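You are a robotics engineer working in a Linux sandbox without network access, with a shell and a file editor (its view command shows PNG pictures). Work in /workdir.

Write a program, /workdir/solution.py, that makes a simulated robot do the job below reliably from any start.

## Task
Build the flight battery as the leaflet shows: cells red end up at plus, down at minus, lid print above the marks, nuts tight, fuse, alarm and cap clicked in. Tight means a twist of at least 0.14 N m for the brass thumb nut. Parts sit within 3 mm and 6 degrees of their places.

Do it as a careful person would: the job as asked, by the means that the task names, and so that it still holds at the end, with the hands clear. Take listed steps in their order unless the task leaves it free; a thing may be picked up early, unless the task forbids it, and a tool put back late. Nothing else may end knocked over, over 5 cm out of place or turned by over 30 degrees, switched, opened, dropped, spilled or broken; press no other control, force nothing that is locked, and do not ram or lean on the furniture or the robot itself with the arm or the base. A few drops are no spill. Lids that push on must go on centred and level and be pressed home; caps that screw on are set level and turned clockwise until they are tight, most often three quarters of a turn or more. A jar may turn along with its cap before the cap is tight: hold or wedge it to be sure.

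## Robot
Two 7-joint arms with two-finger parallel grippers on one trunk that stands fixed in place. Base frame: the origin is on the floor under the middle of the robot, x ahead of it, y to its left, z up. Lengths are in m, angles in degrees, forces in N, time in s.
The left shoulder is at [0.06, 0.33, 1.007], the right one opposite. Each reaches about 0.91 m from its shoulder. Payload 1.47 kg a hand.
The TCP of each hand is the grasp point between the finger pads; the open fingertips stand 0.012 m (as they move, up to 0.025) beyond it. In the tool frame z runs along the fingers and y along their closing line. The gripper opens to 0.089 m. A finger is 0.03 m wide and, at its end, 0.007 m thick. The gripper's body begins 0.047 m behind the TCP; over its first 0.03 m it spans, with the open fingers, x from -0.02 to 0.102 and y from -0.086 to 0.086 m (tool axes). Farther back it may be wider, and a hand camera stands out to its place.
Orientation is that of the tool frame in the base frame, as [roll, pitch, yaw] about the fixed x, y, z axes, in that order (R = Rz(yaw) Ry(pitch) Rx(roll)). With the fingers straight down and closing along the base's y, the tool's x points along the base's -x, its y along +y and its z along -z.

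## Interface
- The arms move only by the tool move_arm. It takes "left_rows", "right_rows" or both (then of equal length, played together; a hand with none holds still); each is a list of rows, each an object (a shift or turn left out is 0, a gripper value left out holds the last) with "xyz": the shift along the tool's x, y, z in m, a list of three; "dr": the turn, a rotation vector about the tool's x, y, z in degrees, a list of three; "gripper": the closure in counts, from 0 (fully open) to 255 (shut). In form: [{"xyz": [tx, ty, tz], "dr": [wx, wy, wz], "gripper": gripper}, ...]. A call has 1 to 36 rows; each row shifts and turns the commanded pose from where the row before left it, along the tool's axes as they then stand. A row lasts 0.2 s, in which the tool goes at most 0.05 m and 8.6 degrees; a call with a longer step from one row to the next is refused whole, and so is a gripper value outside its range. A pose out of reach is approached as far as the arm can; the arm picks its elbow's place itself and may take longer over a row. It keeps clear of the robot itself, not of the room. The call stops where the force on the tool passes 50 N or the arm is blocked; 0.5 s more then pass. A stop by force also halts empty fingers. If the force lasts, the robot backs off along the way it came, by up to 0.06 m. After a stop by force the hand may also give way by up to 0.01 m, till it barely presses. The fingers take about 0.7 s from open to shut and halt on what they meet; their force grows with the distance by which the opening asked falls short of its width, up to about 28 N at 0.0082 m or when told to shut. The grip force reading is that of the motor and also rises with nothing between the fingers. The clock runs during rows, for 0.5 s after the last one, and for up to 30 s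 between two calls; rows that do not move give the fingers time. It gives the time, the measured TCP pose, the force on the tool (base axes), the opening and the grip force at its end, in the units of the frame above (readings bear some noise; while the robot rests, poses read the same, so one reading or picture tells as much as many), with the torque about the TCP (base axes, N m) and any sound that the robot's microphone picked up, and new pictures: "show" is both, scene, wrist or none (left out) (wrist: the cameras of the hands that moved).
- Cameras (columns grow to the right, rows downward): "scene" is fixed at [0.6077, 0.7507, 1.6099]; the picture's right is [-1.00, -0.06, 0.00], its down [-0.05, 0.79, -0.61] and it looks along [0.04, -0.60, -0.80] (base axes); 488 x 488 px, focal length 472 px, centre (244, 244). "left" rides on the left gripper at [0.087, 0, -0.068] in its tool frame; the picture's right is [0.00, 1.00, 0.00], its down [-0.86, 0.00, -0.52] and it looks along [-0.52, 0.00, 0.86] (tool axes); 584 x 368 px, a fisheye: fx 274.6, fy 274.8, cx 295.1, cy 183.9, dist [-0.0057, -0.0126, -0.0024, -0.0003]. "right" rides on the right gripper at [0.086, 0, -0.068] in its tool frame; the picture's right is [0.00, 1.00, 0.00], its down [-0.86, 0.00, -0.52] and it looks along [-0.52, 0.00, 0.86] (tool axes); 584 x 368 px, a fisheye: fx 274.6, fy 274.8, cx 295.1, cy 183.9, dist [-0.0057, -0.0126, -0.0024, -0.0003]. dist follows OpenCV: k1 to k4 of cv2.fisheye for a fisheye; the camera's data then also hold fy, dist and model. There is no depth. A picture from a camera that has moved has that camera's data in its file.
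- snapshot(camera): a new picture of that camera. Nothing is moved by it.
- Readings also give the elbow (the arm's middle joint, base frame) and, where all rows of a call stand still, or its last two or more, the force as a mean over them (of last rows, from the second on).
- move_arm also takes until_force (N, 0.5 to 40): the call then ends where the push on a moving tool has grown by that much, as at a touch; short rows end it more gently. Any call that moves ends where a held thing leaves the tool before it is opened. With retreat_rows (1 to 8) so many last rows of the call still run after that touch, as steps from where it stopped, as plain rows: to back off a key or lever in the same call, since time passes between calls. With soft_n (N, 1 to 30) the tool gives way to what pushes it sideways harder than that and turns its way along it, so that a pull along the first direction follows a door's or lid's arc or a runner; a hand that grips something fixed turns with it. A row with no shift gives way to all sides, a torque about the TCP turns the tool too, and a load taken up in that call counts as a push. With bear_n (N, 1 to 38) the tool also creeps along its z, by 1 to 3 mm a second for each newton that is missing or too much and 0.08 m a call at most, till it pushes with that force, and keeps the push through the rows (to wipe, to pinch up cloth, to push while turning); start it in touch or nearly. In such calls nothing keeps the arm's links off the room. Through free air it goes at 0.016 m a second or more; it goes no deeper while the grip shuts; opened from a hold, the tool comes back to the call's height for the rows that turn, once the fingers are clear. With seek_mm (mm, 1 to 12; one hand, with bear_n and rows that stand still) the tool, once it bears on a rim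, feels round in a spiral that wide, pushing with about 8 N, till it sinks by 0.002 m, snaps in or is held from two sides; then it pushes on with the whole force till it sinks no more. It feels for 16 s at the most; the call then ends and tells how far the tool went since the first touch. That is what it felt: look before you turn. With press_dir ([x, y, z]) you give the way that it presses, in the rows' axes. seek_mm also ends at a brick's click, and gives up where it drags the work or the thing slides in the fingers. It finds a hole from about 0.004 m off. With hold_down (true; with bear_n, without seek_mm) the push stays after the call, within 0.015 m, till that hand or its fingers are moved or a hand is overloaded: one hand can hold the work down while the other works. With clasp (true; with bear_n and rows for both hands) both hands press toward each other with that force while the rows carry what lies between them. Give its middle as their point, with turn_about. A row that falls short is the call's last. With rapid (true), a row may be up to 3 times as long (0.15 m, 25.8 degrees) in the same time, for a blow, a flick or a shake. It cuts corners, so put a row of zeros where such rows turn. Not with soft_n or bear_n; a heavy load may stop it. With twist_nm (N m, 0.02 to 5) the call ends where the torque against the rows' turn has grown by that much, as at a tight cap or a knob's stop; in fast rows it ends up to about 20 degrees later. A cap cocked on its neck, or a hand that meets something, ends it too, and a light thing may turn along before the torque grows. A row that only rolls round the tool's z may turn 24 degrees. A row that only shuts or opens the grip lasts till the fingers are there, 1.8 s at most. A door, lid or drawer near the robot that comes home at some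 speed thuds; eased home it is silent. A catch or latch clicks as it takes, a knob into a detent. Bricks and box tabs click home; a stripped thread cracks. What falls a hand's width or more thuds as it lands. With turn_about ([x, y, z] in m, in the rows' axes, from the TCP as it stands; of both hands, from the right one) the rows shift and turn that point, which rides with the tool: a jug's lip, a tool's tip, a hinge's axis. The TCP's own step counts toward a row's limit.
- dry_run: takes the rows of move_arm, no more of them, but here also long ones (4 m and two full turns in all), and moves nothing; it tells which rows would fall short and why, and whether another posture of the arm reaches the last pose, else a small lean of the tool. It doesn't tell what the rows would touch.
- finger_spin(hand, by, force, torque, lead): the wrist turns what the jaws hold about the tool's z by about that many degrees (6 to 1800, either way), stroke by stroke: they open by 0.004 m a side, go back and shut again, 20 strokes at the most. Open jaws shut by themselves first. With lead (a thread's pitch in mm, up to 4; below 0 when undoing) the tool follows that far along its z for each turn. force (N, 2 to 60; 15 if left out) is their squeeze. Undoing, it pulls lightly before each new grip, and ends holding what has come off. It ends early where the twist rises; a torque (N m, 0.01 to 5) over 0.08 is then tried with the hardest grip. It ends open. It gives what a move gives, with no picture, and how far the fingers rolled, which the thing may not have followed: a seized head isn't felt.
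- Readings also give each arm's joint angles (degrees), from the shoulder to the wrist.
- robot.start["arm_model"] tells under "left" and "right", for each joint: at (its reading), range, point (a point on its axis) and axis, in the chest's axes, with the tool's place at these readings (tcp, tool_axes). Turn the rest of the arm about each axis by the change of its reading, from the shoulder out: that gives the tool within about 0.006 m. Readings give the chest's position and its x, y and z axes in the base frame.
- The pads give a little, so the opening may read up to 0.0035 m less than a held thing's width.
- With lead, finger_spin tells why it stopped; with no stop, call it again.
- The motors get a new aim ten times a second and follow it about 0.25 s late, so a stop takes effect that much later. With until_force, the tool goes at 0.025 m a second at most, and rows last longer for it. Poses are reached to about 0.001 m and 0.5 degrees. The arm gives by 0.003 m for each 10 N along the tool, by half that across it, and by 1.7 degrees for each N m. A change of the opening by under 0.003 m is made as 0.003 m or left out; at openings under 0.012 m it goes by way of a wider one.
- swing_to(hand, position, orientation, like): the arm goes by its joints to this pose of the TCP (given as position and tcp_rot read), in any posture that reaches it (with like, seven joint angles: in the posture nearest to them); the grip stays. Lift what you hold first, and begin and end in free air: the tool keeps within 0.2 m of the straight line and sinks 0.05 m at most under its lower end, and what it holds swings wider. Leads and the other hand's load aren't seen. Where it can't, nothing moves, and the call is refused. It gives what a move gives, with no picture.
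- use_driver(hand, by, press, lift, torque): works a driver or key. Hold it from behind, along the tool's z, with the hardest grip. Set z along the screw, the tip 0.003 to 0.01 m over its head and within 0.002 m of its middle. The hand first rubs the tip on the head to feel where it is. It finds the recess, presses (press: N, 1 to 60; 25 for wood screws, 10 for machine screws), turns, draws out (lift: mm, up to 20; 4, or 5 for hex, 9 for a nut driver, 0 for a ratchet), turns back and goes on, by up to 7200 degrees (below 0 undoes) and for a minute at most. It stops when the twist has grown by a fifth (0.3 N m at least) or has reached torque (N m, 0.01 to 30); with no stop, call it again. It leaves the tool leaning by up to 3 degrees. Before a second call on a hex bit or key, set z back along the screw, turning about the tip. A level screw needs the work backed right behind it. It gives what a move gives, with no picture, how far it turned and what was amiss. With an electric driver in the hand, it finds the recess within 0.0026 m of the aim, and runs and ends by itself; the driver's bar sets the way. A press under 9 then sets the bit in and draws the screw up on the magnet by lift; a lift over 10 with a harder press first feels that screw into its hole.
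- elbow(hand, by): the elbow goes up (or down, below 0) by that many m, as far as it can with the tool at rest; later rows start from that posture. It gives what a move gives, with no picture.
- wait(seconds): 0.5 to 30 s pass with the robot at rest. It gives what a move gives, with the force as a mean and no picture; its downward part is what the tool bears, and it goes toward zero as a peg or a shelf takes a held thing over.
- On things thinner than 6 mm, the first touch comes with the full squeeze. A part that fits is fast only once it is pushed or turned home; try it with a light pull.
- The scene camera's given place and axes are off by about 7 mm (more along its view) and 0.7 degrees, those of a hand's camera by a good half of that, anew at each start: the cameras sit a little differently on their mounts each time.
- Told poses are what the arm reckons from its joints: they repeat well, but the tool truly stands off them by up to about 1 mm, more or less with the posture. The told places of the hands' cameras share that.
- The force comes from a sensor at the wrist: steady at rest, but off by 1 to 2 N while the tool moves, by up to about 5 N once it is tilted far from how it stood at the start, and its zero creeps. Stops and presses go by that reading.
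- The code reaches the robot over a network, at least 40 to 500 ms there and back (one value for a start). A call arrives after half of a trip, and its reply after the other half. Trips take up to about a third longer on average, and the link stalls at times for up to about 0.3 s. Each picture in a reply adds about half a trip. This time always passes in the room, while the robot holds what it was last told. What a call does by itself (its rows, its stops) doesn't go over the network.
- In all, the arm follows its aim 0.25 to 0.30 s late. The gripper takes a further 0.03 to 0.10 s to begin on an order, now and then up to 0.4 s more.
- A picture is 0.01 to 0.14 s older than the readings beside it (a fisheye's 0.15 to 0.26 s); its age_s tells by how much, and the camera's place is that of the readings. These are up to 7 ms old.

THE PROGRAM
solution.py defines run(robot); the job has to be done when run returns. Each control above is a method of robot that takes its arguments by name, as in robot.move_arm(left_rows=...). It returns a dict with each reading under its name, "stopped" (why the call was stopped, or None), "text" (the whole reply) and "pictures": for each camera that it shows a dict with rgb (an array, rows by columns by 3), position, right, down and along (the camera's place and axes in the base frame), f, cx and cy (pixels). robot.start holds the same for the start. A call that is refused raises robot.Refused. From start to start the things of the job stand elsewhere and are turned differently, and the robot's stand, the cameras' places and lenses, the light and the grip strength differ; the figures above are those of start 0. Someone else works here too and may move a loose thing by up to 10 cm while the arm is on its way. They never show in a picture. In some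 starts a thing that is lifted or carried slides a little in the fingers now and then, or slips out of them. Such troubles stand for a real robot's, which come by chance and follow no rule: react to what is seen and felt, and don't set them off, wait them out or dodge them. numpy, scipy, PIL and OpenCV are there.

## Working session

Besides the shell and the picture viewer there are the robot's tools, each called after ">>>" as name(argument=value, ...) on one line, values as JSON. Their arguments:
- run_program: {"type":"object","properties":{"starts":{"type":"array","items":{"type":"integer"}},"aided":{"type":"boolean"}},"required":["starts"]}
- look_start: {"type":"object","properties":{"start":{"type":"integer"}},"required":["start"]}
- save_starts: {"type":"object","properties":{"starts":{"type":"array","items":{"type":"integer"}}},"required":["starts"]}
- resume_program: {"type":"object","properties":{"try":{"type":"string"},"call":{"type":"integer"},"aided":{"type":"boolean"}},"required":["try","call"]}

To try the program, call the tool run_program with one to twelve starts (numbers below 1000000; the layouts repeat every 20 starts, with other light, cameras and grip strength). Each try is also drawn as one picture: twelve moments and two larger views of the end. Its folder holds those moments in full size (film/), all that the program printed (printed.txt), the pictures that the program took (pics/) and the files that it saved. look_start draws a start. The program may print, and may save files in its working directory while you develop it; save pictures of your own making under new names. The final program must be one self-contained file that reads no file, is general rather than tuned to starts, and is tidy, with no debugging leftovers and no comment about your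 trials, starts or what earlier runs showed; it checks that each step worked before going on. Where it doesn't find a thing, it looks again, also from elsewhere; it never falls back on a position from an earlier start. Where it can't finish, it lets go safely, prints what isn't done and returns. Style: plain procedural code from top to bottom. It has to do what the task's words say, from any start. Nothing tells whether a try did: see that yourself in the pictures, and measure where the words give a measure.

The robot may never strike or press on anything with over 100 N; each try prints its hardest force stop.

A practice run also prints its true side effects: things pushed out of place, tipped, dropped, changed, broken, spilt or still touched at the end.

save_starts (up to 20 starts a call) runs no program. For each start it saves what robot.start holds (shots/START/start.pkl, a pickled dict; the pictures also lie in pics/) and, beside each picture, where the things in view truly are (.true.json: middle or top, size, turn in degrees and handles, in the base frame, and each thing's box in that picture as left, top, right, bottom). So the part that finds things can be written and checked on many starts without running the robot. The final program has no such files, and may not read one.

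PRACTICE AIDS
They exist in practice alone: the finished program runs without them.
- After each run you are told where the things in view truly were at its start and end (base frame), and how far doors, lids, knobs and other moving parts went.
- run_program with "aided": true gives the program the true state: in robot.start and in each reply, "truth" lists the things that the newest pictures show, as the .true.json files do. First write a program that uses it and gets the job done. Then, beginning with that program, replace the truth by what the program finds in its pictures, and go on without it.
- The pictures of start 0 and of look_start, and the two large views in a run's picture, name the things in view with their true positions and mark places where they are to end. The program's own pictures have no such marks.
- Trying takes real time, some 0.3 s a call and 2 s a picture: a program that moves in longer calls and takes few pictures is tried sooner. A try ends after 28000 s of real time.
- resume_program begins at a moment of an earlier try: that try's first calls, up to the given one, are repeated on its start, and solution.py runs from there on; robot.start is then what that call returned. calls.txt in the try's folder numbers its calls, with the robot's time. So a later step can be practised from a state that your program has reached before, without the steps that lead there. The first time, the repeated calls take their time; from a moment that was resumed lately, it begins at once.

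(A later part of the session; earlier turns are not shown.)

```bash
cd /workdir/dev; cat src/f_handling.py
```

```text
# ---------------------------------------------------------------- taking stock

STOCK = {"tray": 1, "rack": 1, "base": 1, "lid": 1, "panel": 2, "cell": 6, "grid": 1,
         "fuse": 1, "cap": 1, "link": 3, "nut": 2, "alarm": 1}
OPEN = 0.0888
HELD_DOUBT = spread((1.5, 0.25, 1.5), (0.5, 3, 0.7))  # in the tool's axes: a held thing slides and turns along the pads
PACK_DOUBT = spread((2, 2, 0.7), (0.1, 0.1, 1))
VIEW_DOUBTS = [spread(0.15, 0.05), spread(1.5, 0.3)]  # of the working hand's camera and of the other one


def of_kind(kind):
    return [thing for thing in things if thing["kind"] == kind]


def from_above(hand, x, y, height, heading=0):
    """The tool pose whose camera looks straight down on a place on the hand's own side."""
    return aimed(pointing(-heading * side_of(hand), 31), np.array([x, y * side_of(hand), TABLE]), height)


def open_freely(robot, hand, width):
    """Sets an empty hand's opening, farther off if there is no room for that where it is."""
    if hand_room(width, tool(hand), obstacles(hand)) < 3 * MM:
        park(robot, hand)
    set_opening(robot, hand, width)


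def calibrate_camera(robot, hand):
    for x, y in ((0.55, 0.55), (0.75, 0.55), (0.55, 0.2), (0.65, 0.4)):
        if travel(robot, hand, from_above(hand, x, y, 0.35)):
            views = []
            for width in (0.012, 0.044, OPEN):
                set_opening(robot, hand, width)
                views += pictures(robot, hand)
            if calibrate(hand, views):
                return True
    return False


def look_over_table(robot, aside):
    views = []
    for hand in (hand for hand in HANDS if hand not in holding):
        park(robot, OTHER[hand])
        open_freely(robot, hand, OPEN)
        for x, y, heading in ((0.6, 0.42, 0), (0.82, 0.38, 0), (0.79, 0.12, 15), (0.58, 0.12, 15)):
            poses = [from_above(hand, x - aside, y + aside, height, heading) for height in (0.29, 0.34)]
            if any(travel(robot, hand, pose) for pose in poses):
                views += pictures(robot, hand)
        park(robot, hand)
    return views


def reaches_for(thing):
    return NARROW_REACHES if is_small(thing) else WIDE_REACHES


def is_there(group, views, doubt, least=0.55):
    """Whether the pictures show a group of things about where it should be; it is measured on the way."""
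    before = [thing["pose"] for thing in group]
    views = views_of(views, middle_of(group[0]), group[0]["shape"]["radius"])
    (good, count), = measure([group], views, [doubt], [spread(1, 0.3)] * len(views), reaches_for(group[0]))
    there = good > least * (count + 10)
    for thing, pose in zip(group, before):
        thing["pose"] = thing["pose"] if there else pose
    return there


def host_of(place):
    return next(thing for thing in of_kind(place["host"]) if "fitted" in thing)


def place_pack(pose):
    """Puts the base level on the table at a pose, and all fitted parts on their seats."""
    base, = of_kind("base")
    base["pose"] = frame((*pose[:2, 3], TABLE), turn_onto(pose[:3, 2], Z) @ pose[:3, :3])
    for kind in ("grid", "lid", None):
        for thing in things:
            if thing.get("fitted") and kind in (thing["kind"], None):
                thing["pose"] = host_of(thing["fitted"])["pose"] @ thing["fitted"]["pose"]


def pack_with(host=None):
    """The fitted parts that show where the pack is, with this one or else the top one first."""
    place_pack(of_kind("base")[0]["pose"])
    parts = [thing for kind in ("lid", "grid", "base") for thing in of_kind(kind) if "fitted" in thing]
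    return sorted(parts, key=lambda thing: thing is not host)


def find_pack(views):
    """Finds the pack as far as it is built, after it may have been pushed aside."""
    if is_there(pack_with(), views, PACK_DOUBT):
        return
    parts, before = pack_parts(), of_kind("base")[0]["pose"]
    kind = f"pack of {len(parts)}"
    BLOCKS[kind] = [{**block, "mid": carry(inverse(before) @ part["pose"], block["mid"])}
                    for part in sorted(parts, key=lambda part: list(BLOCKS).index(part["kind"]))
                    for block in part["shape"]["blocks"]]
    things[:] = all_but(*parts)
    expect(views, things)
    found = search(kind, views, before[:3, 3], 0.2)
    things.extend(parts)
    pose = require(found, "the pack is not to be seen")["pose"]
    place_pack(pose @ frame(rotation=turn(Z, 180 * (pose[:3, 0] @ before[:3, 0] < 0))))


def find_leaflet(views):
    """Adds the leaflet, which leans at the back of the table, to what the hands keep off."""
    if not of_kind("leaflet") and (foot := white_border(views, 0.424)) is not None:
        things.append(new_thing("leaflet", foot @ frame(rotation=turn(Y, 30))))


def take_stock(robot, aside):
    """Looks over the whole table, and finds all that is not where it was or has not been found yet."""
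    views = look_over_table(robot, aside)
    find_leaflet(views)
    things[:] = [thing for thing in things if "fitted" in thing or thing["kind"] == "leaflet"
                 or is_there([thing], views, PACK_DOUBT if stands_level(thing["kind"]) else spread(1, 1))]
    if pack_parts():
        find_pack(views)
    expect(views, things)
    for kind, count in STOCK.items():
        side = {"tray": -1, "rack": 1}.get(kind, 0)
        near, within = np.array([0.7, 0.35 * side]), 0.33 if side else 1
        while len(of_kind(kind)) < count and (thing := search(kind, views, near, within)):
            things.append(thing)
            for view in views:
                paint(view, thing)
    boards = [thing for thing in things if thing["kind"] in BOARDS]
    measure([[board] for board in boards], views, [LEVEL_DOUBT] * len(boards), reaches=(6, 4, 3, 2))
    for thing in boards + all_but(*boards, *pack_parts(), *of_kind("leaflet")):
        ground(thing)


def close_views(robot, thing, count):
    """Pictures of a thing from nearby and from different sides."""
    spot, views = middle_of(thing), []
    marks = carry(thing["pose"], thing["shape"]["skin"])
    marks = marks[marks[:, 2] > spot[2]]
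    marks = marks[::max(len(marks) // 30, 1)]

    def wish(sights):
        earlier = [unit(view["camera"][:3, 3] - spot) for view in views]
        edge_on = np.maximum(0.45 - np.abs(sights @ thing["pose"][:3, 1]), 0) * (thing["kind"] == "panel")
        return (4 * np.abs(sights[:, 2] - 0.7) + 12 * edge_on
                + sum(4 * np.maximum(sights @ sight - 0.4, 0) for sight in earlier))

    for hand in sorted(HANDS, key=lambda hand: np.linalg.norm(shoulder(hand) - spot)):
        if len(views) < count and hand not in holding:
            park(robot, OTHER[hand])
            open_freely(robot, hand, OPEN)
            while len(views) < count and take_viewpoint(robot, hand, viewpoints(
                    hand, spot, 0.135 + 0.45 * thing["shape"]["radius"], wish, marks, all_but(thing))):
                views += pictures(robot, hand)
    return views


def ground(thing):
    """Takes a thing that seems to be nearly at rest on the table or a board to be quite so. One that has
    nothing to lean on may seem further off."""
    shape, pose = thing["shape"], thing["pose"]
    flat = settled(shape, pose)
    tilt, sink = angle_between(flat[2, :3], pose[2, :3]) * DEGREE, carry(flat, shape["middle"])[2] - middle_of(thing)[2]
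    props = cloud_of(all_but(thing))
    alone = gap(shape, pose, props[props[:, 2] > carry(pose, shape["corners"])[:, 2].min() + 4 * MM]) > 4 * MM
    off = max(tilt / (5 * DEGREE), tilt * shape["radius"] / (3 * MM), abs(sink) / (3 * MM))
    standing_plate = thing["kind"] == "panel" and abs(flat[2, 1]) < 0.9
    hangs_in_holder = thing["kind"] in SOCKETS and flat[2, 2] > 0.9
    if off < (2 if alone else 1) and not hangs_in_holder:
        thing["pose"] = shifted(pose, sink * Z) if standing_plate else flat
    else:
        thing["pose"] = shifted(pose, np.clip(-height_of(shape, pose), 0, 2 * MM) * Z)


def inspect(robot, thing):
    """Finds a loose thing's pose from nearby, also if it has been shifted. Gives the pictures."""
    kind = thing["kind"]
    for _ in range(3):
        views, spot = close_views(robot, thing, 2 if kind in ("cell", "panel") else 3), middle_of(thing)
        require(views, f"no camera gets near the {kind}")
        things[:] = all_but(thing)
        expect(views, things)
        found = thing_near(kind, views, spot, [thing["pose"]])
        if found["match"] < 0.4 or found["fit"] < 0.55:
            found = require(search(kind, views, spot, 0.14, [found]), f"the {kind} is not where it was")
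        thing["pose"] = found["pose"]
        things.append(thing)
        ground(thing)
        if np.linalg.norm(middle_of(thing) - spot) < 0.03:
            return views
    raise Setback(f"the {kind} does not stay put")


# ---------------------------------------------------------------- taking and setting down

def feel_way(robot, hand, goal, force=5):
    """Moves to a pose, slowly at the end, until it is there or something is felt. Gives the distance left."""
    way = goal[:3, 3] - tool(hand)[:3, 3]
    if np.linalg.norm(way) < 9 * MM or not move(robot, hand, shifted(goal, -6 * MM * unit(way)), pace=3 * MM,
                                                until_force=force):
        move(robot, hand, goal, pace=1 * MM, until_force=force)
    return (goal[:3, 3] - tool(hand)[:3, 3]) @ unit(way)


def commanded(hand):
    return aims.get(hand, tool(hand))


def rise(robot, hand, height):
    """Draws open fingers up and off what is between them."""
    pose = commanded(hand)
    move(robot, hand, shifted(pose, height * way_out(pose)), pace=0.01)


def tilt_in(robot, hand, stand):
    """Gets the fingers round a plate that is as wide as they open: one goes down beside it and pushes it square,
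    then the other is rolled down and pressed past its far edge."""
    tip = frame((0, OPEN / 2, tip_at(OPEN)))

    def rolled(aside, depth, angle):
        return stand @ tip @ frame((0, aside * MM, depth), turn(X, angle)) @ inverse(tip)

    move(robot, hand, rolled(4, -0.02, 5), pace=0.01)
    depth = 2 * MM - feel_way(robot, hand, rolled(4, 2 * MM, 5), 2.5)
    move(robot, hand, *[rolled(-3 - k / 4, depth, 5 - k) for k in range(6)], pace=MM)
    move(robot, hand, rolled(-9, depth + 3 * MM, 0), rolled(-9, depth, 0), pace=0.5 * MM, until_force=20)


def hover(robot, hand, stand, opening):
    """Brings the hand to just over a stand, wide open if there is room for that. Gives whether it got there."""
    for width, height in product((OPEN, opening), (0.05, 0.08)):
        pose = shifted(stand, height * way_out(stand))
        if hand_room(width, pose, obstacles(hand)) > 3 * MM:
            open_freely(robot, hand, width)
            if travel(robot, hand, pose):
                return True
    return False


def grasp(robot, thing, plan, views):
    """Takes hold of a thing as planned, after a last look from just above it. Gives the upward force that the
    empty hand read there."""
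    hand, grip, kind = plan["hand"], plan["grip"], thing["kind"]
    shunned.append(plan)
    sounds.clear()
    park(robot, OTHER[hand])
    require(hover(robot, hand, thing["pose"] @ plan["pick"], plan["opening"]), f"there is no clear way to the {kind}")
    last, expected = pictures(robot, hand), thing["pose"]
    (good, count), = measure([[thing]], last, [spread(2, 2)], reaches=reaches_for(thing))
    thing["pose"] = expected
    require(good >= 0.45 * count, f"the {kind} is not where it was")
    measure([[thing]], last + views, [spread(3, 4)], [spread(0.15, 0.05)] + [spread(0.8, 0.3)] * len(views))
    ground(thing)
    stand = thing["pose"] @ plan["pick"]
    set_opening(robot, hand, plan["opening"])
    move(robot, hand, shifted(stand, 0.04 * way_out(stand)))
    unloaded = readings[hand + "_contact_force"][2]
    if grip["width"] > OPEN:
        tilt_in(robot, hand, stand)
    left = 0 if grip["width"] > OPEN else feel_way(robot, hand, stand)
    if left < 2.5 * MM:
        if left > 0.7 * MM:
            rise(robot, hand, 0.7 * MM)
        set_opening(robot, hand, squeeze_of(grip))
    least = max(squeeze_of(grip) + 1.5 * MM, grip["width"] - 4 * MM)
    if left >= 2.5 * MM or not least < readings[hand + "_gripper_width"] < grip["width"] + 5 * MM:
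        let_go(robot, hand, plan["opening"])
        raise Setback(f"the fingers did not close on the {kind}")
    off = twist_between(tool(hand), stand)[:3] * (1, 0, 1)
    holding[hand] = {"thing": thing, "grip": grip, "pose": frame(off) @ inverse(grip["pose"])}
    return unloaded


def pick(robot, thing, plan, views):
    """Takes a thing and lifts it. One that is too heavy for what it is has its holder in tow, and is put back."""
    hand, unloaded = plan["hand"], grasp(robot, thing, plan, views)
    thing["origin"], stand = tool(hand) @ holding[hand]["pose"], commanded(hand)
    if (move(robot, hand, shifted(stand, 0.016 * Z), pace=4 * MM)
            or thing["kind"] != "base" and readings[hand + "_contact_force"][2] < unloaded - 3
            or move(robot, hand, raised(hand, commanded(hand), 0.025), pace=0.01)):
        move(robot, hand, stand, pace=3 * MM)
        let_go(robot, hand, plan["opening"])
        raise Setback(f"the {thing['kind']} is stuck")


def let_go(robot, hand, opening):
    holding.pop(hand, None)
    set_opening(robot, hand, opening)
    rise(robot, hand, 0.045)


def tool_for(hand, goal):
    """The tool pose that has the held thing at a goal."""
    return goal @ inverse(holding[hand]["pose"])


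def corner_moves(thing, pose):
    """How each corner of a thing would move if it took this pose."""
    return carry(pose, thing["shape"]["corners"]) - carry(thing["pose"], thing["shape"]["corners"])


def follow_slide(hand, views, expected):
    """Tries whether the held thing's colours and edges fit better if it has slid and turned between the pads,
    in pictures that have just been measured. Gives whether they do."""
    thing, pads = holding[hand]["thing"], tool(hand) @ frame(0.015 * Z)
    views = [{**view, "camera": view["refined"], "shaded": True, "likeness": None} for view in views]
    expect(views, all_but(thing))
    score, guesses, found = scorer(thing["shape"], views, middle_of(thing)), [thing["pose"]], []
    shifts = np.array([x * X + z * Z for x, z in product(np.arange(-12, 13, 1.5) * MM, repeat=2)])

    def coloured(poses):
        explained, shown = score(poses)
        return explained / np.maximum(shown, 1)

    for angle in np.array([-38, -24, -14, -6, 0, 6, 14, 24, 38]) * min(0.05 / thing["shape"]["radius"], 1):
        poses = pads @ np.array([frame(shift, turn(Y, angle)) for shift in shifts]) @ inverse(pads) @ expected
        guesses.append(poses[coloured(poses).argmax()])
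    for thing["pose"] in guesses:
        (good, count), = measure([[thing]], views, [HELD_DOUBT], VIEW_DOUBTS[:1] * len(views), (8, 4, 3, 2, 1.5),
                                 [pads[:3, :3]])
        moved = np.linalg.norm(corner_moves(thing, expected), axis=1).max()
        found.append((good, count, 0.5 * coloured(thing["pose"][None])[0] - min(10 * moved, 0.25), thing["pose"]))
    goods, counts, merits, poses = map(np.array, zip(*found))
    best = np.argmax((goods - 0.3 * counts) / (counts.max() + 5) + merits)
    thing["pose"] = poses[best]
    return best > 0


def centred(pose, grip):
    """The nearest pose in the tool frame that has the grip's pinch square and midway between the pads."""
    axis = pose[:3, :3] @ grip["axis"]
    rotation = turn_onto(axis, np.sign(axis[1]) * Y) @ pose[:3, :3]
    return frame(carry(pose, grip["spot"]) * (1, 0, 1) - rotation @ grip["spot"], rotation)


def measure_held(hand, views, others=(), doubts=()):
    """Measures the held thing in the fingers, and other groups with it. Gives the share of each that fits."""
    thing = holding[hand]["thing"]
    thing["pose"] = expected = tool(hand) @ centred(holding[hand]["pose"], holding[hand]["grip"])
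    before = [other["pose"] for other in things]

    def fitted_shares(reaches):
        fits = measure([[thing], *others], views, [HELD_DOUBT, *doubts], VIEW_DOUBTS[:len(views)], reaches,
                       [tool(hand)[:3, :3]] + [np.eye(3)] * len(others))
        return fits[:, 0] / (fits[:, 1] + 5)

    shares = fitted_shares(WIDE_REACHES)
    if (shares[0] < 0.72 or apart(thing["pose"], expected) > 2 * MM) and follow_slide(hand, views, expected):
        shares = fitted_shares(WIDE_REACHES[1:])
    if shares[0] <= 0.3:
        set_poses(before)
    holding[hand]["pose"] = inverse(tool(hand)) @ thing["pose"]
    return shares


def set_poses(poses):
    for thing, pose in zip(things, poses):
        thing["pose"] = pose


def set_down(robot, hand, goal, release):
    """Carries the held thing to a goal on the table and leaves it there."""
    require(any(travel(robot, hand, shifted(tool_for(hand, goal), height * Z)) for height in (0.04, 0.08)),
            "there is no clear way to set a part down")
    measure_held(hand, pictures(robot, hand))
    stand = tool_for(hand, goal)
    stand = shifted(stand, max(MM - height_of(hand_shape(round(release / MM)), stand), -0.5 * MM) * Z)
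    move(robot, hand, shifted(stand, 0.035 * Z))
    feel_way(robot, hand, stand, 4)
    let_go(robot, hand, release)


def transfer(robot, thing, views, plan):
    """Takes a thing and sets it down as planned."""
    pick(robot, thing, require(plan, f"no grip on the {thing['kind']} is within reach"), views)
    set_down(robot, plan["hand"], plan["goal"], plan["release"])
    shunned.pop()


def hand_over(robot, thing, views, first, second, meeting):
    """Lifts a thing with one hand and passes it to the other."""
    hand = first["hand"]
    pick(robot, thing, first, views)
    require(travel(robot, hand, tool_for(hand, meeting)), f"there is no clear way to pass the {thing['kind']} on")
    measure_held(hand, pictures(robot, hand))
    grasp(robot, thing, second, [])
    let_go(robot, hand, first["opening"])
    park(robot, hand)


def free_shift(thing, cloud, cost_of):
    """The cheapest shift over the table on which a thing meets nothing."""
    margin = min(gap(thing["shape"], thing["pose"], cloud), 0.01) - MM
    shifts = [x * X + y * Y for x, y in product(np.arange(-17, 18) * 8 * MM, repeat=2)
              if x > min(FRONT + 0.03 - middle_of(thing)[0], -MM)]
    return next(shift for shift in sorted(shifts, key=cost_of) if all(
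        gap(thing["shape"], shifted(thing["pose"], shift * k / 8), cloud) > margin for k in range(8, 0, -1)))


def slide(robot, thing, riders, cost_of, angle=0):
    """Takes hold of a thing and slides it, with what it bears, by the cheapest shift that is free, and turns it
    by an angle. Gives whether it could."""
    shift = free_shift(thing, cloud_of(all_but(thing, *riders)), cost_of)
    goal = shifted(flipped(thing["shape"], thing["pose"], Z, angle), shift)
    change = goal @ inverse(thing["pose"])
    plan = (shift.any() or angle) and plan_transfer(thing, goal[None], np.zeros(1), riders=riders)
    if plan:
        grasp(robot, thing, plan, [])
        hand, before = plan["hand"], thing["pose"]
        move(robot, hand, change @ commanded(hand), pace=5 * MM, until_force=15)
        for rider in riders:
            rider["pose"] = thing["pose"] @ inverse(before) @ rider["pose"]
        let_go(robot, hand, plan["release"])
        require(is_there([thing, *riders], pictures(robot, hand), PACK_DOUBT, 0.45), f"the {thing['kind']} went astray")
    return bool(plan)


def make_room(robot, thing):
    """Slides the pack away from a part that has fallen beside it. Gives whether it did."""
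    (base,), skin = of_kind("base"), cloud_of([thing])

    def cost_of(shift):
        pose = shifted(base["pose"], shift)
        astray = np.maximum(np.abs(pose[:2, 3] - (0.6, 0)) - (0.055, 0.1), 0).sum()
        return 0.3 * np.linalg.norm(shift) + 5 * astray - gap(base["shape"], pose, skin, 0.1)

    beside = gap(base["shape"], base["pose"], skin, 0.1) < 0.06 and skin[:, 2].min() < TABLE + 0.012
    return beside and slide(robot, base, [part for part in pack_parts() if part is not base], cost_of)


def fingertip_on(spot, rotation):
    """The pose in which the shut fingers touch a spot with their lowest part."""
    corners = np.array(list(product((-15, 15), (-7, 7), [tip_at(0) / MM - 1]))) * MM
    weights = np.exp(-(corners @ rotation[2]) / (2 * MM))
    return frame(spot, rotation) @ frame(-weights @ corners / weights.sum())


def drag(robot, thing):
    """Draws a fallen part with shut fingertips to where a hand has more room to take it."""
    cloud, spot = cloud_of(all_but(thing)), middle_of(thing)
    tall, low = cloud[cloud[:, 2] > TABLE + 0.03][::5, :2], cloud[cloud[:, 2] > spot[2]][::5]
    shift = free_shift(thing, cloud, lambda shift: (
        abs(np.linalg.norm(shift) - 0.03) + 5 * (beyond_reach(spot + shift) + max(0.57 - spot[0] - shift[0], 0))
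        - 4 * min(np.linalg.norm(tall - (spot + shift)[:2], axis=1).min(), 0.12)
        - 4 * gap(thing["shape"], shifted(thing["pose"], shift), low, 0.025)))
    require(shift.any(), f"there is no room to draw the {thing['kind']} along")
    top = spot + (0.2 - cast(thing["shape"]["blocks"], carry(inverse(thing["pose"]), spot + 0.2 * Z),
                             -thing["pose"][2:3, :3])[0].clip(0, 0.2)) * Z
    stands = np.array([fingertip_on(top, pointing(heading, lean, roll)) for heading, lean, roll in
                       product(range(-180, 180, 20), (5, 20, 35, 50, 65), range(-180, 180, 30))])
    costs = {hand: effort(hand, frame(2 * MM * Z) @ stands, 0, shift + 0.04 * Z) for hand in HANDS}
    options = [(cost, hand, stand) for hand in HANDS for cost, stand in zip(costs[hand], stands) if cost < np.inf]
    for _, hand, stand in sorted(options, key=lambda option: option[0]):
        if all(gap(hand_shape(0), shifted(stand, share * shift), cloud) > 2 * MM for share in (0, 0.5, 1)):
            park(robot, OTHER[hand])
            if readings[hand + "_gripper_width"] > 2 * MM:
                set_opening(robot, hand, 0)
            if travel(robot, hand, shifted(stand, 0.04 * Z)):
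                move(robot, hand, shifted(stand, 0.012 * Z), pace=0.01)
                move(robot, hand, shifted(stand, -8 * MM * Z), pace=1.5 * MM, until_force=3)
                down = (-tool(hand)[2, :3]).tolist()
                move(robot, hand, shifted(tool(hand), shift), pace=4 * MM, bear_n=5, press_dir=down)
                thing["pose"] = shifted(thing["pose"], shift)
                return rise(robot, hand, 0.04)
    raise Setback(f"no hand gets at the {thing['kind']}")


def put_away(robot, hand):
    """Lifts the held thing clear and sets it down on a free place. A long part may go back where it was."""
    thing, grip, cloud = holding[hand]["thing"], holding[hand]["grip"], obstacles(hand)
    stands = [shifted(commanded(hand), height * Z) for height in (0, 0.03, 0.06, 0.09, 0.12)]
    move(robot, hand, next((stand for stand in stands if room_at(hand, stand, cloud) > 0.015), stands[-1]), pace=5 * MM)
    park(robot, OTHER[hand])
    measure_held(hand, pictures(robot, hand))
    goals, costs = staging_choices(thing, thing.get("up", Z), middle_of(thing))
    if not is_small(thing) and "origin" in thing:
        was_up = settled(thing["shape"], thing["origin"])[2, :3]
        as_it_lay, more_costs = staging_choices(thing, was_up, middle_of(thing))
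        goals = np.r_[goals, as_it_lay, [thing["origin"]]]
        costs = np.r_[costs, more_costs + 10, 0 if thing["kind"] == "panel" else 10]
    stands = tool_for(hand, goals)
    costs, cloud = costs + effort(hand, stands, grip["width"]), cloud_of(all_but(thing))
    for _ in range(8):
        _, best, release = best_stand(hand, grip, stands, goals, cloud, costs, 40)
        require(best is not None, f"the {thing['kind']} cannot be set down")
        if route(hand, shifted(stands[best], 0.04 * Z)):
            break
        costs[np.linalg.norm((goals - goals[best])[:, :3, 3], axis=1) < 0.03] = np.inf
    set_down(robot, hand, goals[best], release)
```

```bash
cd /workdir/dev; cat src/e_grasps.py src/d_motion.py | cut -c1-125 | head -330
```

```text
# ---------------------------------------------------------------- choosing grips

def pinch(spot, axis, width, depth, cost=0.0, fitting=True):
    """A place where the pads may bear on a part, and how far up the pads it should lie."""
    return {"spot": np.array(spot) * MM, "axis": axis, "width": width * MM, "depth": depth * MM,
            "cost": cost, "fitting": fitting}


PINCHES = {
    "base": [*[pinch((x, 0, 14), Y, 42, 5) for x in (-33, 33)], *[pinch((x, 0, 46), Y, 42, 7, 2) for x in (-87, 87)]],
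    "rack": [pinch((0, -45, 14), axis, 31.2, 3) for axis in (X, Y)],
    "cell": [pinch((0, 0, z), Y, 21, 7) for z in (8, 62)],
    "grid": [pinch((0, 0, 6), Y, 28, 4), *[pinch((x, 0, 19), X, 22, 5, 2, False) for x in (-88, 88)]],
    "link": [pinch((0, 0, 11.5), Y, 5.6, 4), pinch((0, 0, 10), X, 18, 3.5, 1), pinch((0, 0, 0.6), X, 42, 4, 3, False)],
    "panel": [pinch((x, 0, 83), Y, 3, 6, abs(x) / 20) for x in (0, -42, 42)],
    "lid": [pinch((0, 0, 7), Y, 42, 5), pinch((SOCKETS["alarm"], 0, 17), X, 24, 2.2, 3, False)],
    "nut": [pinch((0, 0, 10), Y, 20, 5)],
    "fuse": [pinch((0, 0, 13), X, 29, 4), pinch((0, 0, 13), Y, 9, 4, 1), pinch((0, 0, 6.2), Z, 27.6, 3, 2, False)],
    "alarm": [pinch((0, 0, 13), X, 24, 5), pinch((0, 0, 13), Y, 15, 4, 1), pinch((0, 0, 7.6), Z, 27.6, 4, 2, False)],
    "cap": [pinch((0, 0, 10), X, 19, 4), pinch((0, 0, 10), Y, 12, 3, 1), pinch((0, 0, 4.5), Z, 23, 3.5, 2, False)],
}
# These lift a long part however it lies, and leave room for the other hand to take it.
PASSING_PINCHES = {
    "grid": [*[pinch((x, 0, 18), Y, 28, 5) for x in (-88, 88)], *[pinch((x, 0, 5), Y, 28, 4) for x in (-60, 60)],
             *[pinch((x, y, 5), Z, 10, 5) for x, y in product((-68, -45, 45, 68), (-10, 10))]],
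    "lid": [*[pinch((x, 0, 6), Y, 42, 4) for x in (-75, -45, 45, 75)],
            *[pinch((x, y, 6), Z, 12, 5) for x, y in product((-70, -45, 45, 70), (-16, 16))]],
    "panel": [pinch((0, 0, 44.5), Z, 89, 0.3),
              *[pinch((x, 0, z), Y, 3, 5) for x in (-73, 73) for z in (6, 44.5, 83)]],
}
# Where on the pad a pinch may lie: mm across it, the share of the pinch's depth, and a cost.
PAD_PLACES = [*[(across, share, abs(across + 1) / 12 + 1.5 * (1 - share))
                for across in (-11.5, -7, 0, 5, 9) for share in (1, 0.6)],
              (-13.5, 0.6, 2), (11, 0.6, 2), (-14.5, 0.35, 2.8), (12, 0.35, 2.8)]


@lru_cache(maxsize=None)
def grips_of(kind, passing=False):
    """All the tool's poses in a part's frame that put a pinch between the pads."""
    grips = []
    choices = (PASSING_PINCHES[kind], range(0, 360, 15), PAD_PLACES[:10]) if passing else (
        PINCHES[kind], range(0, 360, 6), PAD_PLACES)
    for hold, angle, (across, share, cost), sign in product(*choices, (1, -1)):
        along = turn(hold["axis"], angle) @ (Y if hold["axis"] is Z else -Z)
        rotation = np.c_[np.cross(sign * hold["axis"], along), sign * hold["axis"], along]
        position = hold["spot"] + rotation @ (-across * MM, 0, share * hold["depth"] - tip_at(hold["width"]))
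        pose = frame(position, rotation)
        if gap(hand_shape(round(hold["width"] / MM) + 1), pose, shape_of(kind)["skin"], MM) > 0:
            fitting = hold["fitting"] and (kind != "nut" or angle == across == 0)
            grips.append({**hold, "kind": kind, "pose": pose, "cost": hold["cost"] + cost, "fitting": fitting})
    return grips


def symmetries(kind):
    """The turns that leave a part as it is."""
    step = {"cell": 15, "nut": 15, "base": 360, "lid": 360, "rack": 360}.get(kind, 180)
    return np.array([frame(rotation=turn(Z, angle)) for angle in range(0, 360, step)])


def pick_variants(thing):
    """The poses that a thing might as well have."""
    pose, kind = thing["pose"], thing["kind"]
    if kind in ("cell", "nut"):
        pose = pose @ frame(rotation=turn(Z, np.degrees(np.arctan2(pose[2, 1], pose[2, 0])) if abs(pose[2, 2]) < 0.98
                                          else -np.degrees(np.arctan2(pose[1, 0], pose[0, 0])) * pose[2, 2]))
    elif kind == "panel" and pose[2, 2] < 0:
        pose = flipped(thing["shape"], pose, X, 180)
    return pose @ symmetries(kind)


def effort(hand, poses, width, approach=0.07 * Z):
    """A first cost for tool poses, from their lean and reach, also at the start of the approach to them.
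    It is endless where a corner would be in the table."""
    tip = tip_at(width) / MM
    corners = np.array([(-15.5, 0, tip), (12.2, 0, tip), (15, 0, tip - 1.2), (118, 0, -56), (-63, 0, -78)]) * MM
    usable = ((poses[..., 2, :3] @ corners.T).min(-1) + poses[..., 2, 3] > TABLE) & (poses[..., 2, 2] < 0.05)
    costs, poses = np.full(usable.shape, np.inf), poses[usable]
    lean = np.degrees(np.arccos(np.clip(-poses[:, 2, 2], -1, 1)))
    reach = np.maximum(stretch(hand, poses), stretch(hand, frame(approach) @ poses))
    costs[usable] = np.where(reach < 0.988, (lean / 40) ** 1.5 + 20 * np.maximum(reach - 0.94, 0), np.inf)
    return costs


def way_out(pose):
    """The direction nearest to straight up in which open fingers leave what is between them."""
    return unit(Z - pose[2, 1] * pose[:3, 1] - abs(pose[2, 1]) * pose[:3, 2])


def hand_room(width, pose, cloud, rises=(0,)):
    shape = hand_shape(round(width / MM))
    room = height_of(shape, pose)
    for rise in rises:
        if room > 0:
            room = min(room, gap(shape, shifted(pose, rise * way_out(pose)), cloud, 4 * MM))
    return room


def best_stand(hand, grip, poses, parts, cloud, costs, limit, approach=0.05 * Z):
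    """The cheapest of the tool poses that the hand reaches, from the approach on, with room to open: its cost,
    index and opening. Each pose has the part's pose that goes with it."""
    best, skin = (limit, None, None), shape_of(grip["kind"])["skin"]
    order = np.argsort(costs)[:np.count_nonzero(costs < limit)][:120]
    order = order[height_of(hand_shape(round(grip["width"] / MM)), poses[order]) > 0.7 * MM] if len(order) else order
    for k in order[:12]:
        if costs[k] >= best[0] or hand_room(grip["width"], poses[k], cloud) < 0.5 * MM:
            continue
        with_part = np.r_[cloud, carry(parts[k], skin)]
        plays = np.array([2.5, 5, 8, 11]) * MM
        rooms = np.array([hand_room(opening, poses[k], with_part, (0, 0.008, 0.02, 0.04))
                          for opening in grip["width"] + 2 * plays])
        rooms = np.minimum(rooms[:-1], 3 * MM) * np.where(rooms[1:] > 0.5 * MM, 1, 0.5)
        room, play = max(zip(rooms, plays), key=lambda pair: pair[0] + 0.1 * pair[1])
        cost = costs[k] + 0.4 * (3 - room / MM)
        angles = posture(hand, poses[k]) if room > 0.5 * MM and cost < best[0] else None
        if angles is not None and cost + strain(angles) < best[0] and arm_gap(hand, angles, cloud) > 0.01:
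            above = posture(hand, shifted(poses[k], approach))
            if above is not None and np.abs(above - angles).max() < 90:
                best = cost + strain(angles), k, grip["width"] + 2 * play
    return best


def is_alike(one, other):
    twist = twist_between(one["pose"], other["pose"])
    return one["kind"] == other["kind"] and np.linalg.norm(twist[:3]) < 0.02 and np.linalg.norm(twist[3:]) < 20 * DEGREE


def disfavour(hand, grip):
    return sum(1.5 for old in shunned if old["hand"] == hand and is_alike(old["grip"], grip))


def plan_transfer(thing, goals, goal_costs, way_in=None, riders=()):
    """The best hand and grip to take a thing, with its riders, and set it at one of the goals, or None. A part
    that is to be fitted there has a way in, and needs a grip that is good for that."""
    starts = pick_variants(thing)
    fitting, approach = way_in is not None, 0.07 * Z if way_in is None else way_in
    cosines = (np.einsum("sij,gij->sg", starts[:, :3, :3], goals[:, :3, :3]) - 1) / 2
    turning = np.maximum(np.arccos(np.clip(cosines, -1, 1)) / DEGREE - 35, 0) / 90
    cloud, staying, options = cloud_of(all_but(thing)), cloud_of(all_but(thing, *riders)), []
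    for hand, grip in product(HANDS, grips_of(thing["kind"])):
        picks = effort(hand, starts @ grip["pose"], grip["width"]) + grip["cost"]
        if picks.min() < np.inf and (grip["fitting"] or not fitting):
            picks += disfavour(hand, grip)
            places = effort(hand, goals @ grip["pose"], grip["width"], approach) + goal_costs
            least = (turning + places).min(1)
            options.append(((picks + least).min(), hand, grip, picks, places, least))
    best, plan = 40, None
    for bound, hand, grip, picks, places, least in sorted(options, key=lambda option: option[0]):
        if bound > best - 0.4:
            break
        taking = partial(best_stand, hand, grip, starts @ grip["pose"], [thing["pose"]] * len(starts), cloud)
        cost, start, _ = taking(picks + least, best)
        if start is None:
            continue
        cost, goal, release = best_stand(hand, grip, goals @ grip["pose"], goals, staying,
                                         places + turning[start], best - cost + least[start], approach)
        if goal is None:
            continue
        cost, start, opening = taking(picks + cost + turning[:, goal] - turning[start, goal], best)
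        if start is not None:
            best, plan = cost, {"hand": hand, "grip": grip, "opening": opening, "release": release, "cost": cost,
                                "pick": inverse(thing["pose"]) @ starts[start] @ grip["pose"], "goal": goals[goal]}
    return plan


def resting_places(thing, rotations, spots, margin, others):
    """For each rotation and spot, the pose in which a thing rests there on the bare table or a bare board,
    and the room that it has, where that is over the margin."""
    shape, boards = thing["shape"], [other for other in others if other["kind"] in BOARDS]
    holders = cloud_of(boards)
    cloud = np.r_[cloud_of(other for other in others if other["kind"] not in BOARDS),
                  holders[holders[:, 2] > TABLE + 11 * MM]]
    for rotation, spot in product(rotations, spots):
        pose = frame((*spot, TABLE), rotation) @ frame(-shape["middle"])
        corners = carry(pose, shape["corners"])
        level = TABLE if corners[:, 0].min() > FRONT and np.abs(corners[:, 1]).max() < 0.56 else np.nan
        for board in boards:
            plate = board["shape"]["blocks"][0]
            beyond = (np.abs(carry(inverse(board["pose"]), corners)[:, :2]) - plate["half"][:2]).max(1)
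            level += 2 * plate["half"][2] if beyond.max() < -5 * MM else 0 if beyond.min() > 8 * MM else np.nan
        pose = shifted(pose, (level - corners[:, 2].min()) * Z)
        if np.isfinite(level) and (room := gap(shape, pose, cloud, 0.07)) > margin:
            yield pose, room


def staging_goals(thing, pose, up):
    """Ways to let go of a thing so that it comes to rest as in this pose, turned any way, with their costs.
    A side that should be up and is not had best point at the robot: a leaning hand can take it from there.
    A plug does not stay upright."""
    shape, goals, costs = thing["shape"], [], []
    middle = frame(carry(pose, shape["middle"]))
    turns = np.array([middle @ frame(rotation=turn(Z, yaw)) @ inverse(middle)
                      for yaw in range(0, 360, 20 if is_small(thing) else 180)])
    lean = {"link": 30, "nut": 12, "cell": 5}.get(thing["kind"], 0) * (pose[2, :3] @ up > 0.9)
    for axis, angle in [(X, 0), *product((X, Y), (-lean / 2, lean / 2, -lean, lean) if lean else ())]:
        leaning = flipped(shape, pose, axis, angle)
        upright_cost = 20 if thing["kind"] in SOCKETS else 1.5 * abs(angle) / max(lean, 1)
        for drop in (0, 3, 6) if pose[2, :3] @ up > 0.9 else (0, 3, 6, 10):
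            poses = turns @ shifted(leaning, (drop * MM - height_of(shape, leaning)) * Z)
            ups = poses[:, :3, :3] @ up
            goals += list(poses)
            costs += list(np.where(ups[:, 2] > 0.9, upright_cost, 10 + 6 * (ups[:, 0] > -0.7)) + drop / 4)
    return goals, np.array(costs)


def staging_choices(thing, up, target, keep_off=0.0):
    """Goals for a thing with the wanted side up, or else on its side, at a few free places in front of the robot,
    and their costs. Places with room beside the target are best."""
    long, goals, costs = not is_small(thing), [], []
    spots = [spot for spot in product(np.arange(0.55, 0.8 if long else 0.75, 0.03), np.arange(-0.54, 0.55, 0.03))
             if np.linalg.norm(spot - target[:2]) > keep_off]
    side = X if thing["kind"] in ("cell", "nut") else Y
    stays_up = long or (thing["pose"][2, :3] @ up > 0.8 and thing["kind"] not in SOCKETS)

    def price(pose, room):
        crosses = over_pack(np.linspace(thing["pose"], pose, 20)[:, :3, 3]).any()
        return (3 * abs(pose[1, 3] - target[1]) + 5 * abs(pose[0, 3] - 0.63) + 25 * (0.07 - room)
                + 3 * (apart(pose, thing["pose"]) < 0.05) + crosses + 60 * long * beyond_reach(pose[:3, 3]))

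    for rest in [up] if stays_up else [up, side, -side]:
        rotations = [turn(Z, yaw) @ turn_onto(rest, Z) for yaw in ((50, 70, 90, 110, 130) if long else (0,))]
        places, kept = resting_places(thing, rotations, spots, 0.012 if long else 0.025, all_but(thing)), []
        for pose, room in sorted(places, key=lambda place: price(*place)):
            if len(kept) < (14 if long else 5) and all(apart(pose, other) > (0.06 if long else 0.13) for other in kept):
                kept.append(pose)
                more_goals, more_costs = staging_goals(thing, pose, up)
                goals, costs = goals + more_goals, np.r_[costs, more_costs + price(pose, room)]
    require(goals, f"there is no room to set the {thing['kind']} down")
    return np.array(goals), costs


def plan_staging(thing, up, goals, way_in):
    """A plan to set a part down, or None, and whether the part can be fitted from there or stood up."""
    stages, costs = staging_choices(thing, up, goals[0][:3, 3])
    before, tried = thing["pose"], []
    upright = (stages[:, 2, :3] @ up > 0.9) & (thing["kind"] not in SOCKETS)
    while len(tried) < (6 if is_small(thing) else 14) and (plan := plan_transfer(thing, stages, costs)):
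        thing["pose"] = settled(thing["shape"], plan["goal"])
        sequel = plan_transfer(thing, goals, np.zeros(len(goals)), way_in) or (
            thing["pose"][2, :3] @ up < 0.9 and upright.any() and plan_transfer(thing, stages[upright], costs[upright]))
        thing["pose"] = before
        if sequel:
            return plan, True
        tried.append(plan)
        costs = np.where([sameness(thing["kind"], stage, plan["goal"]) < 0.03 for stage in stages], np.inf, costs)
    return tried[0] if tried else None, False


def plans_at(hand, thing, grips, poses, approach):
    """Ways for a hand to hold a thing in one of these poses: four at most for each pinch, either way round."""
    cloud, plans = cloud_of(all_but(thing)), []
    costs = [effort(hand, poses @ grip["pose"], grip["width"], approach) + grip["cost"] for grip in grips]
    for k in np.argsort([cost.min() for cost in costs]):
        grip = grips[k]
        rivals = [plan["grip"] for plan in plans
                  if plan["grip"]["spot"] is grip["spot"] and plan["grip"]["pose"][:3, 1] @ grip["pose"][:3, 1] > 0]
        if len(rivals) < 4 and not any(is_alike(rival, grip) for rival in rivals):
            cost, best, opening = best_stand(hand, grip, poses @ grip["pose"], poses, cloud, costs[k], 9, approach)
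            if best is not None:
                plans.append({"hand": hand, "grip": grip, "goal": poses[best], "opening": opening, "release": opening,
                              "cost": cost + disfavour(hand, grip)})
    return plans


def meeting_for(thing, plans):
    """A pose in the air in which two hands can hold a thing as their plans say, or None."""
    one, other = (plan["grip"]["pose"] for plan in plans)
    shapes = [hand_shape(round(plan["opening"] / MM)) for plan in plans]
    for back, ahead in ((0.04, 0), (0.02, 0), (0, 0), (0, 0.02), (0, 0.04)):
        if gap(shapes[0], one @ frame(-back * Z), carry(other @ frame(-ahead * Z), shapes[1]["skin"])) < 5 * MM:
            return None
    poses = np.array([frame(spot, turn(Z, yaw) @ turn(X, roll)) @ frame(-thing["shape"]["middle"])
                      for spot in product((0.55, 0.62, 0.69), (-0.25, -0.15, 0, 0.15, 0.25), (0.92, 0.98))
                      for yaw, roll in product(range(0, 360, 30), range(0, 360, 15))])
    costs = 3 * over_pack(poses[:, :3, 3]) + 10 * (poses[:, 2, 3] - TABLE)
    for plan in plans:
        stands = poses @ plan["grip"]["pose"]
        costs += effort(plan["hand"], stands, plan["opening"]) + 6 * side_of(plan["hand"]) * stands[:, 1, 2]
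    cloud, found = cloud_of(all_but(thing)), []
    for k in np.argsort(costs)[:min(np.isfinite(costs).sum(), 80)]:
        stands = [poses[k] @ plan["grip"]["pose"] for plan in plans]
        arms = [(plan["hand"], posture(plan["hand"], stand)) for plan, stand in zip(plans, stands)]
        if all(angles is not None and min(gap(shape, stand, cloud), height_of(shape, stand)) > 0.03
               for (_, angles), shape, stand in zip(arms, shapes, stands)):
            if arm_gap(*arms[0], np.r_[cloud, arm_skin(*arms[1])]) > 0.02 and arm_gap(*arms[1], cloud) > 0.02:
                found.append((costs[k] + sum(strain(angles) for _, angles in arms), k))
    return poses[min(found)[1]] if found else None


def plan_handover(thing, goals, way_in):
    """Plans for one hand to lift a long part and for the other to fit it, and the pose in which it changes
    hands. None if there are none."""
    fitting, pairs = [grip for grip in grips_of(thing["kind"]) if grip["fitting"]], []
    for hand in HANDS:
        pairs += product(plans_at(hand, thing, grips_of(thing["kind"], True), pick_variants(thing), 0.07 * Z),
                         plans_at(OTHER[hand], thing, fitting, goals, way_in))
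    for first, second in sorted(pairs, key=lambda pair: pair[0]["cost"] + pair[1]["cost"]):
        if (meeting := meeting_for(thing, (first, second))) is not None:
            return ({**first, "pick": inverse(thing["pose"]) @ first["goal"] @ first["grip"]["pose"]},
                    {**second, "pick": second["grip"]["pose"]}, meeting)
    return None
# ---------------------------------------------------------------- the arms

BENT_BACK = -30  # the sixth joint's angle beyond which the wrist counts as bent far back


def joints(hand):
    return np.array(readings[hand + "_joint angles"], float)


def shoulder(hand):
    return np.add(readings["chest position"], readings["arm_model"][hand]["point"][0])


def side_of(hand):
    return np.sign(shoulder(hand)[1])


def chain(hand, angles):
    """For rows of joint angles: the tool's poses, and a point on each joint's axis with that axis."""
    model = readings["arm_model"][hand]
    poses = np.tile(frame(readings["chest position"], np.transpose(readings["chest axes"])), (len(angles), 1, 1))
    axes, points = unit(np.array(model["axis"])), np.array(model["point"])
    turns = twisted(np.pad((angles - model["at"])[..., None] * DEGREE * axes, ((0, 0), (0, 0), (3, 0))))
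    turns[..., :3, 3] = points - np.einsum("nkij,kj->nki", turns[..., :3, :3], points)
    pivots, directions = np.zeros((2, len(angles), 7, 3))
    for k in range(7):
        pivots[:, k], directions[:, k] = poses[:, :3] @ np.r_[points[k], 1], poses[:, :3, :3] @ axes[k]
        poses = poses @ turns[:, k]
    return poses @ frame(model["tcp"], np.transpose(model["tool_axes"])), pivots, directions
```

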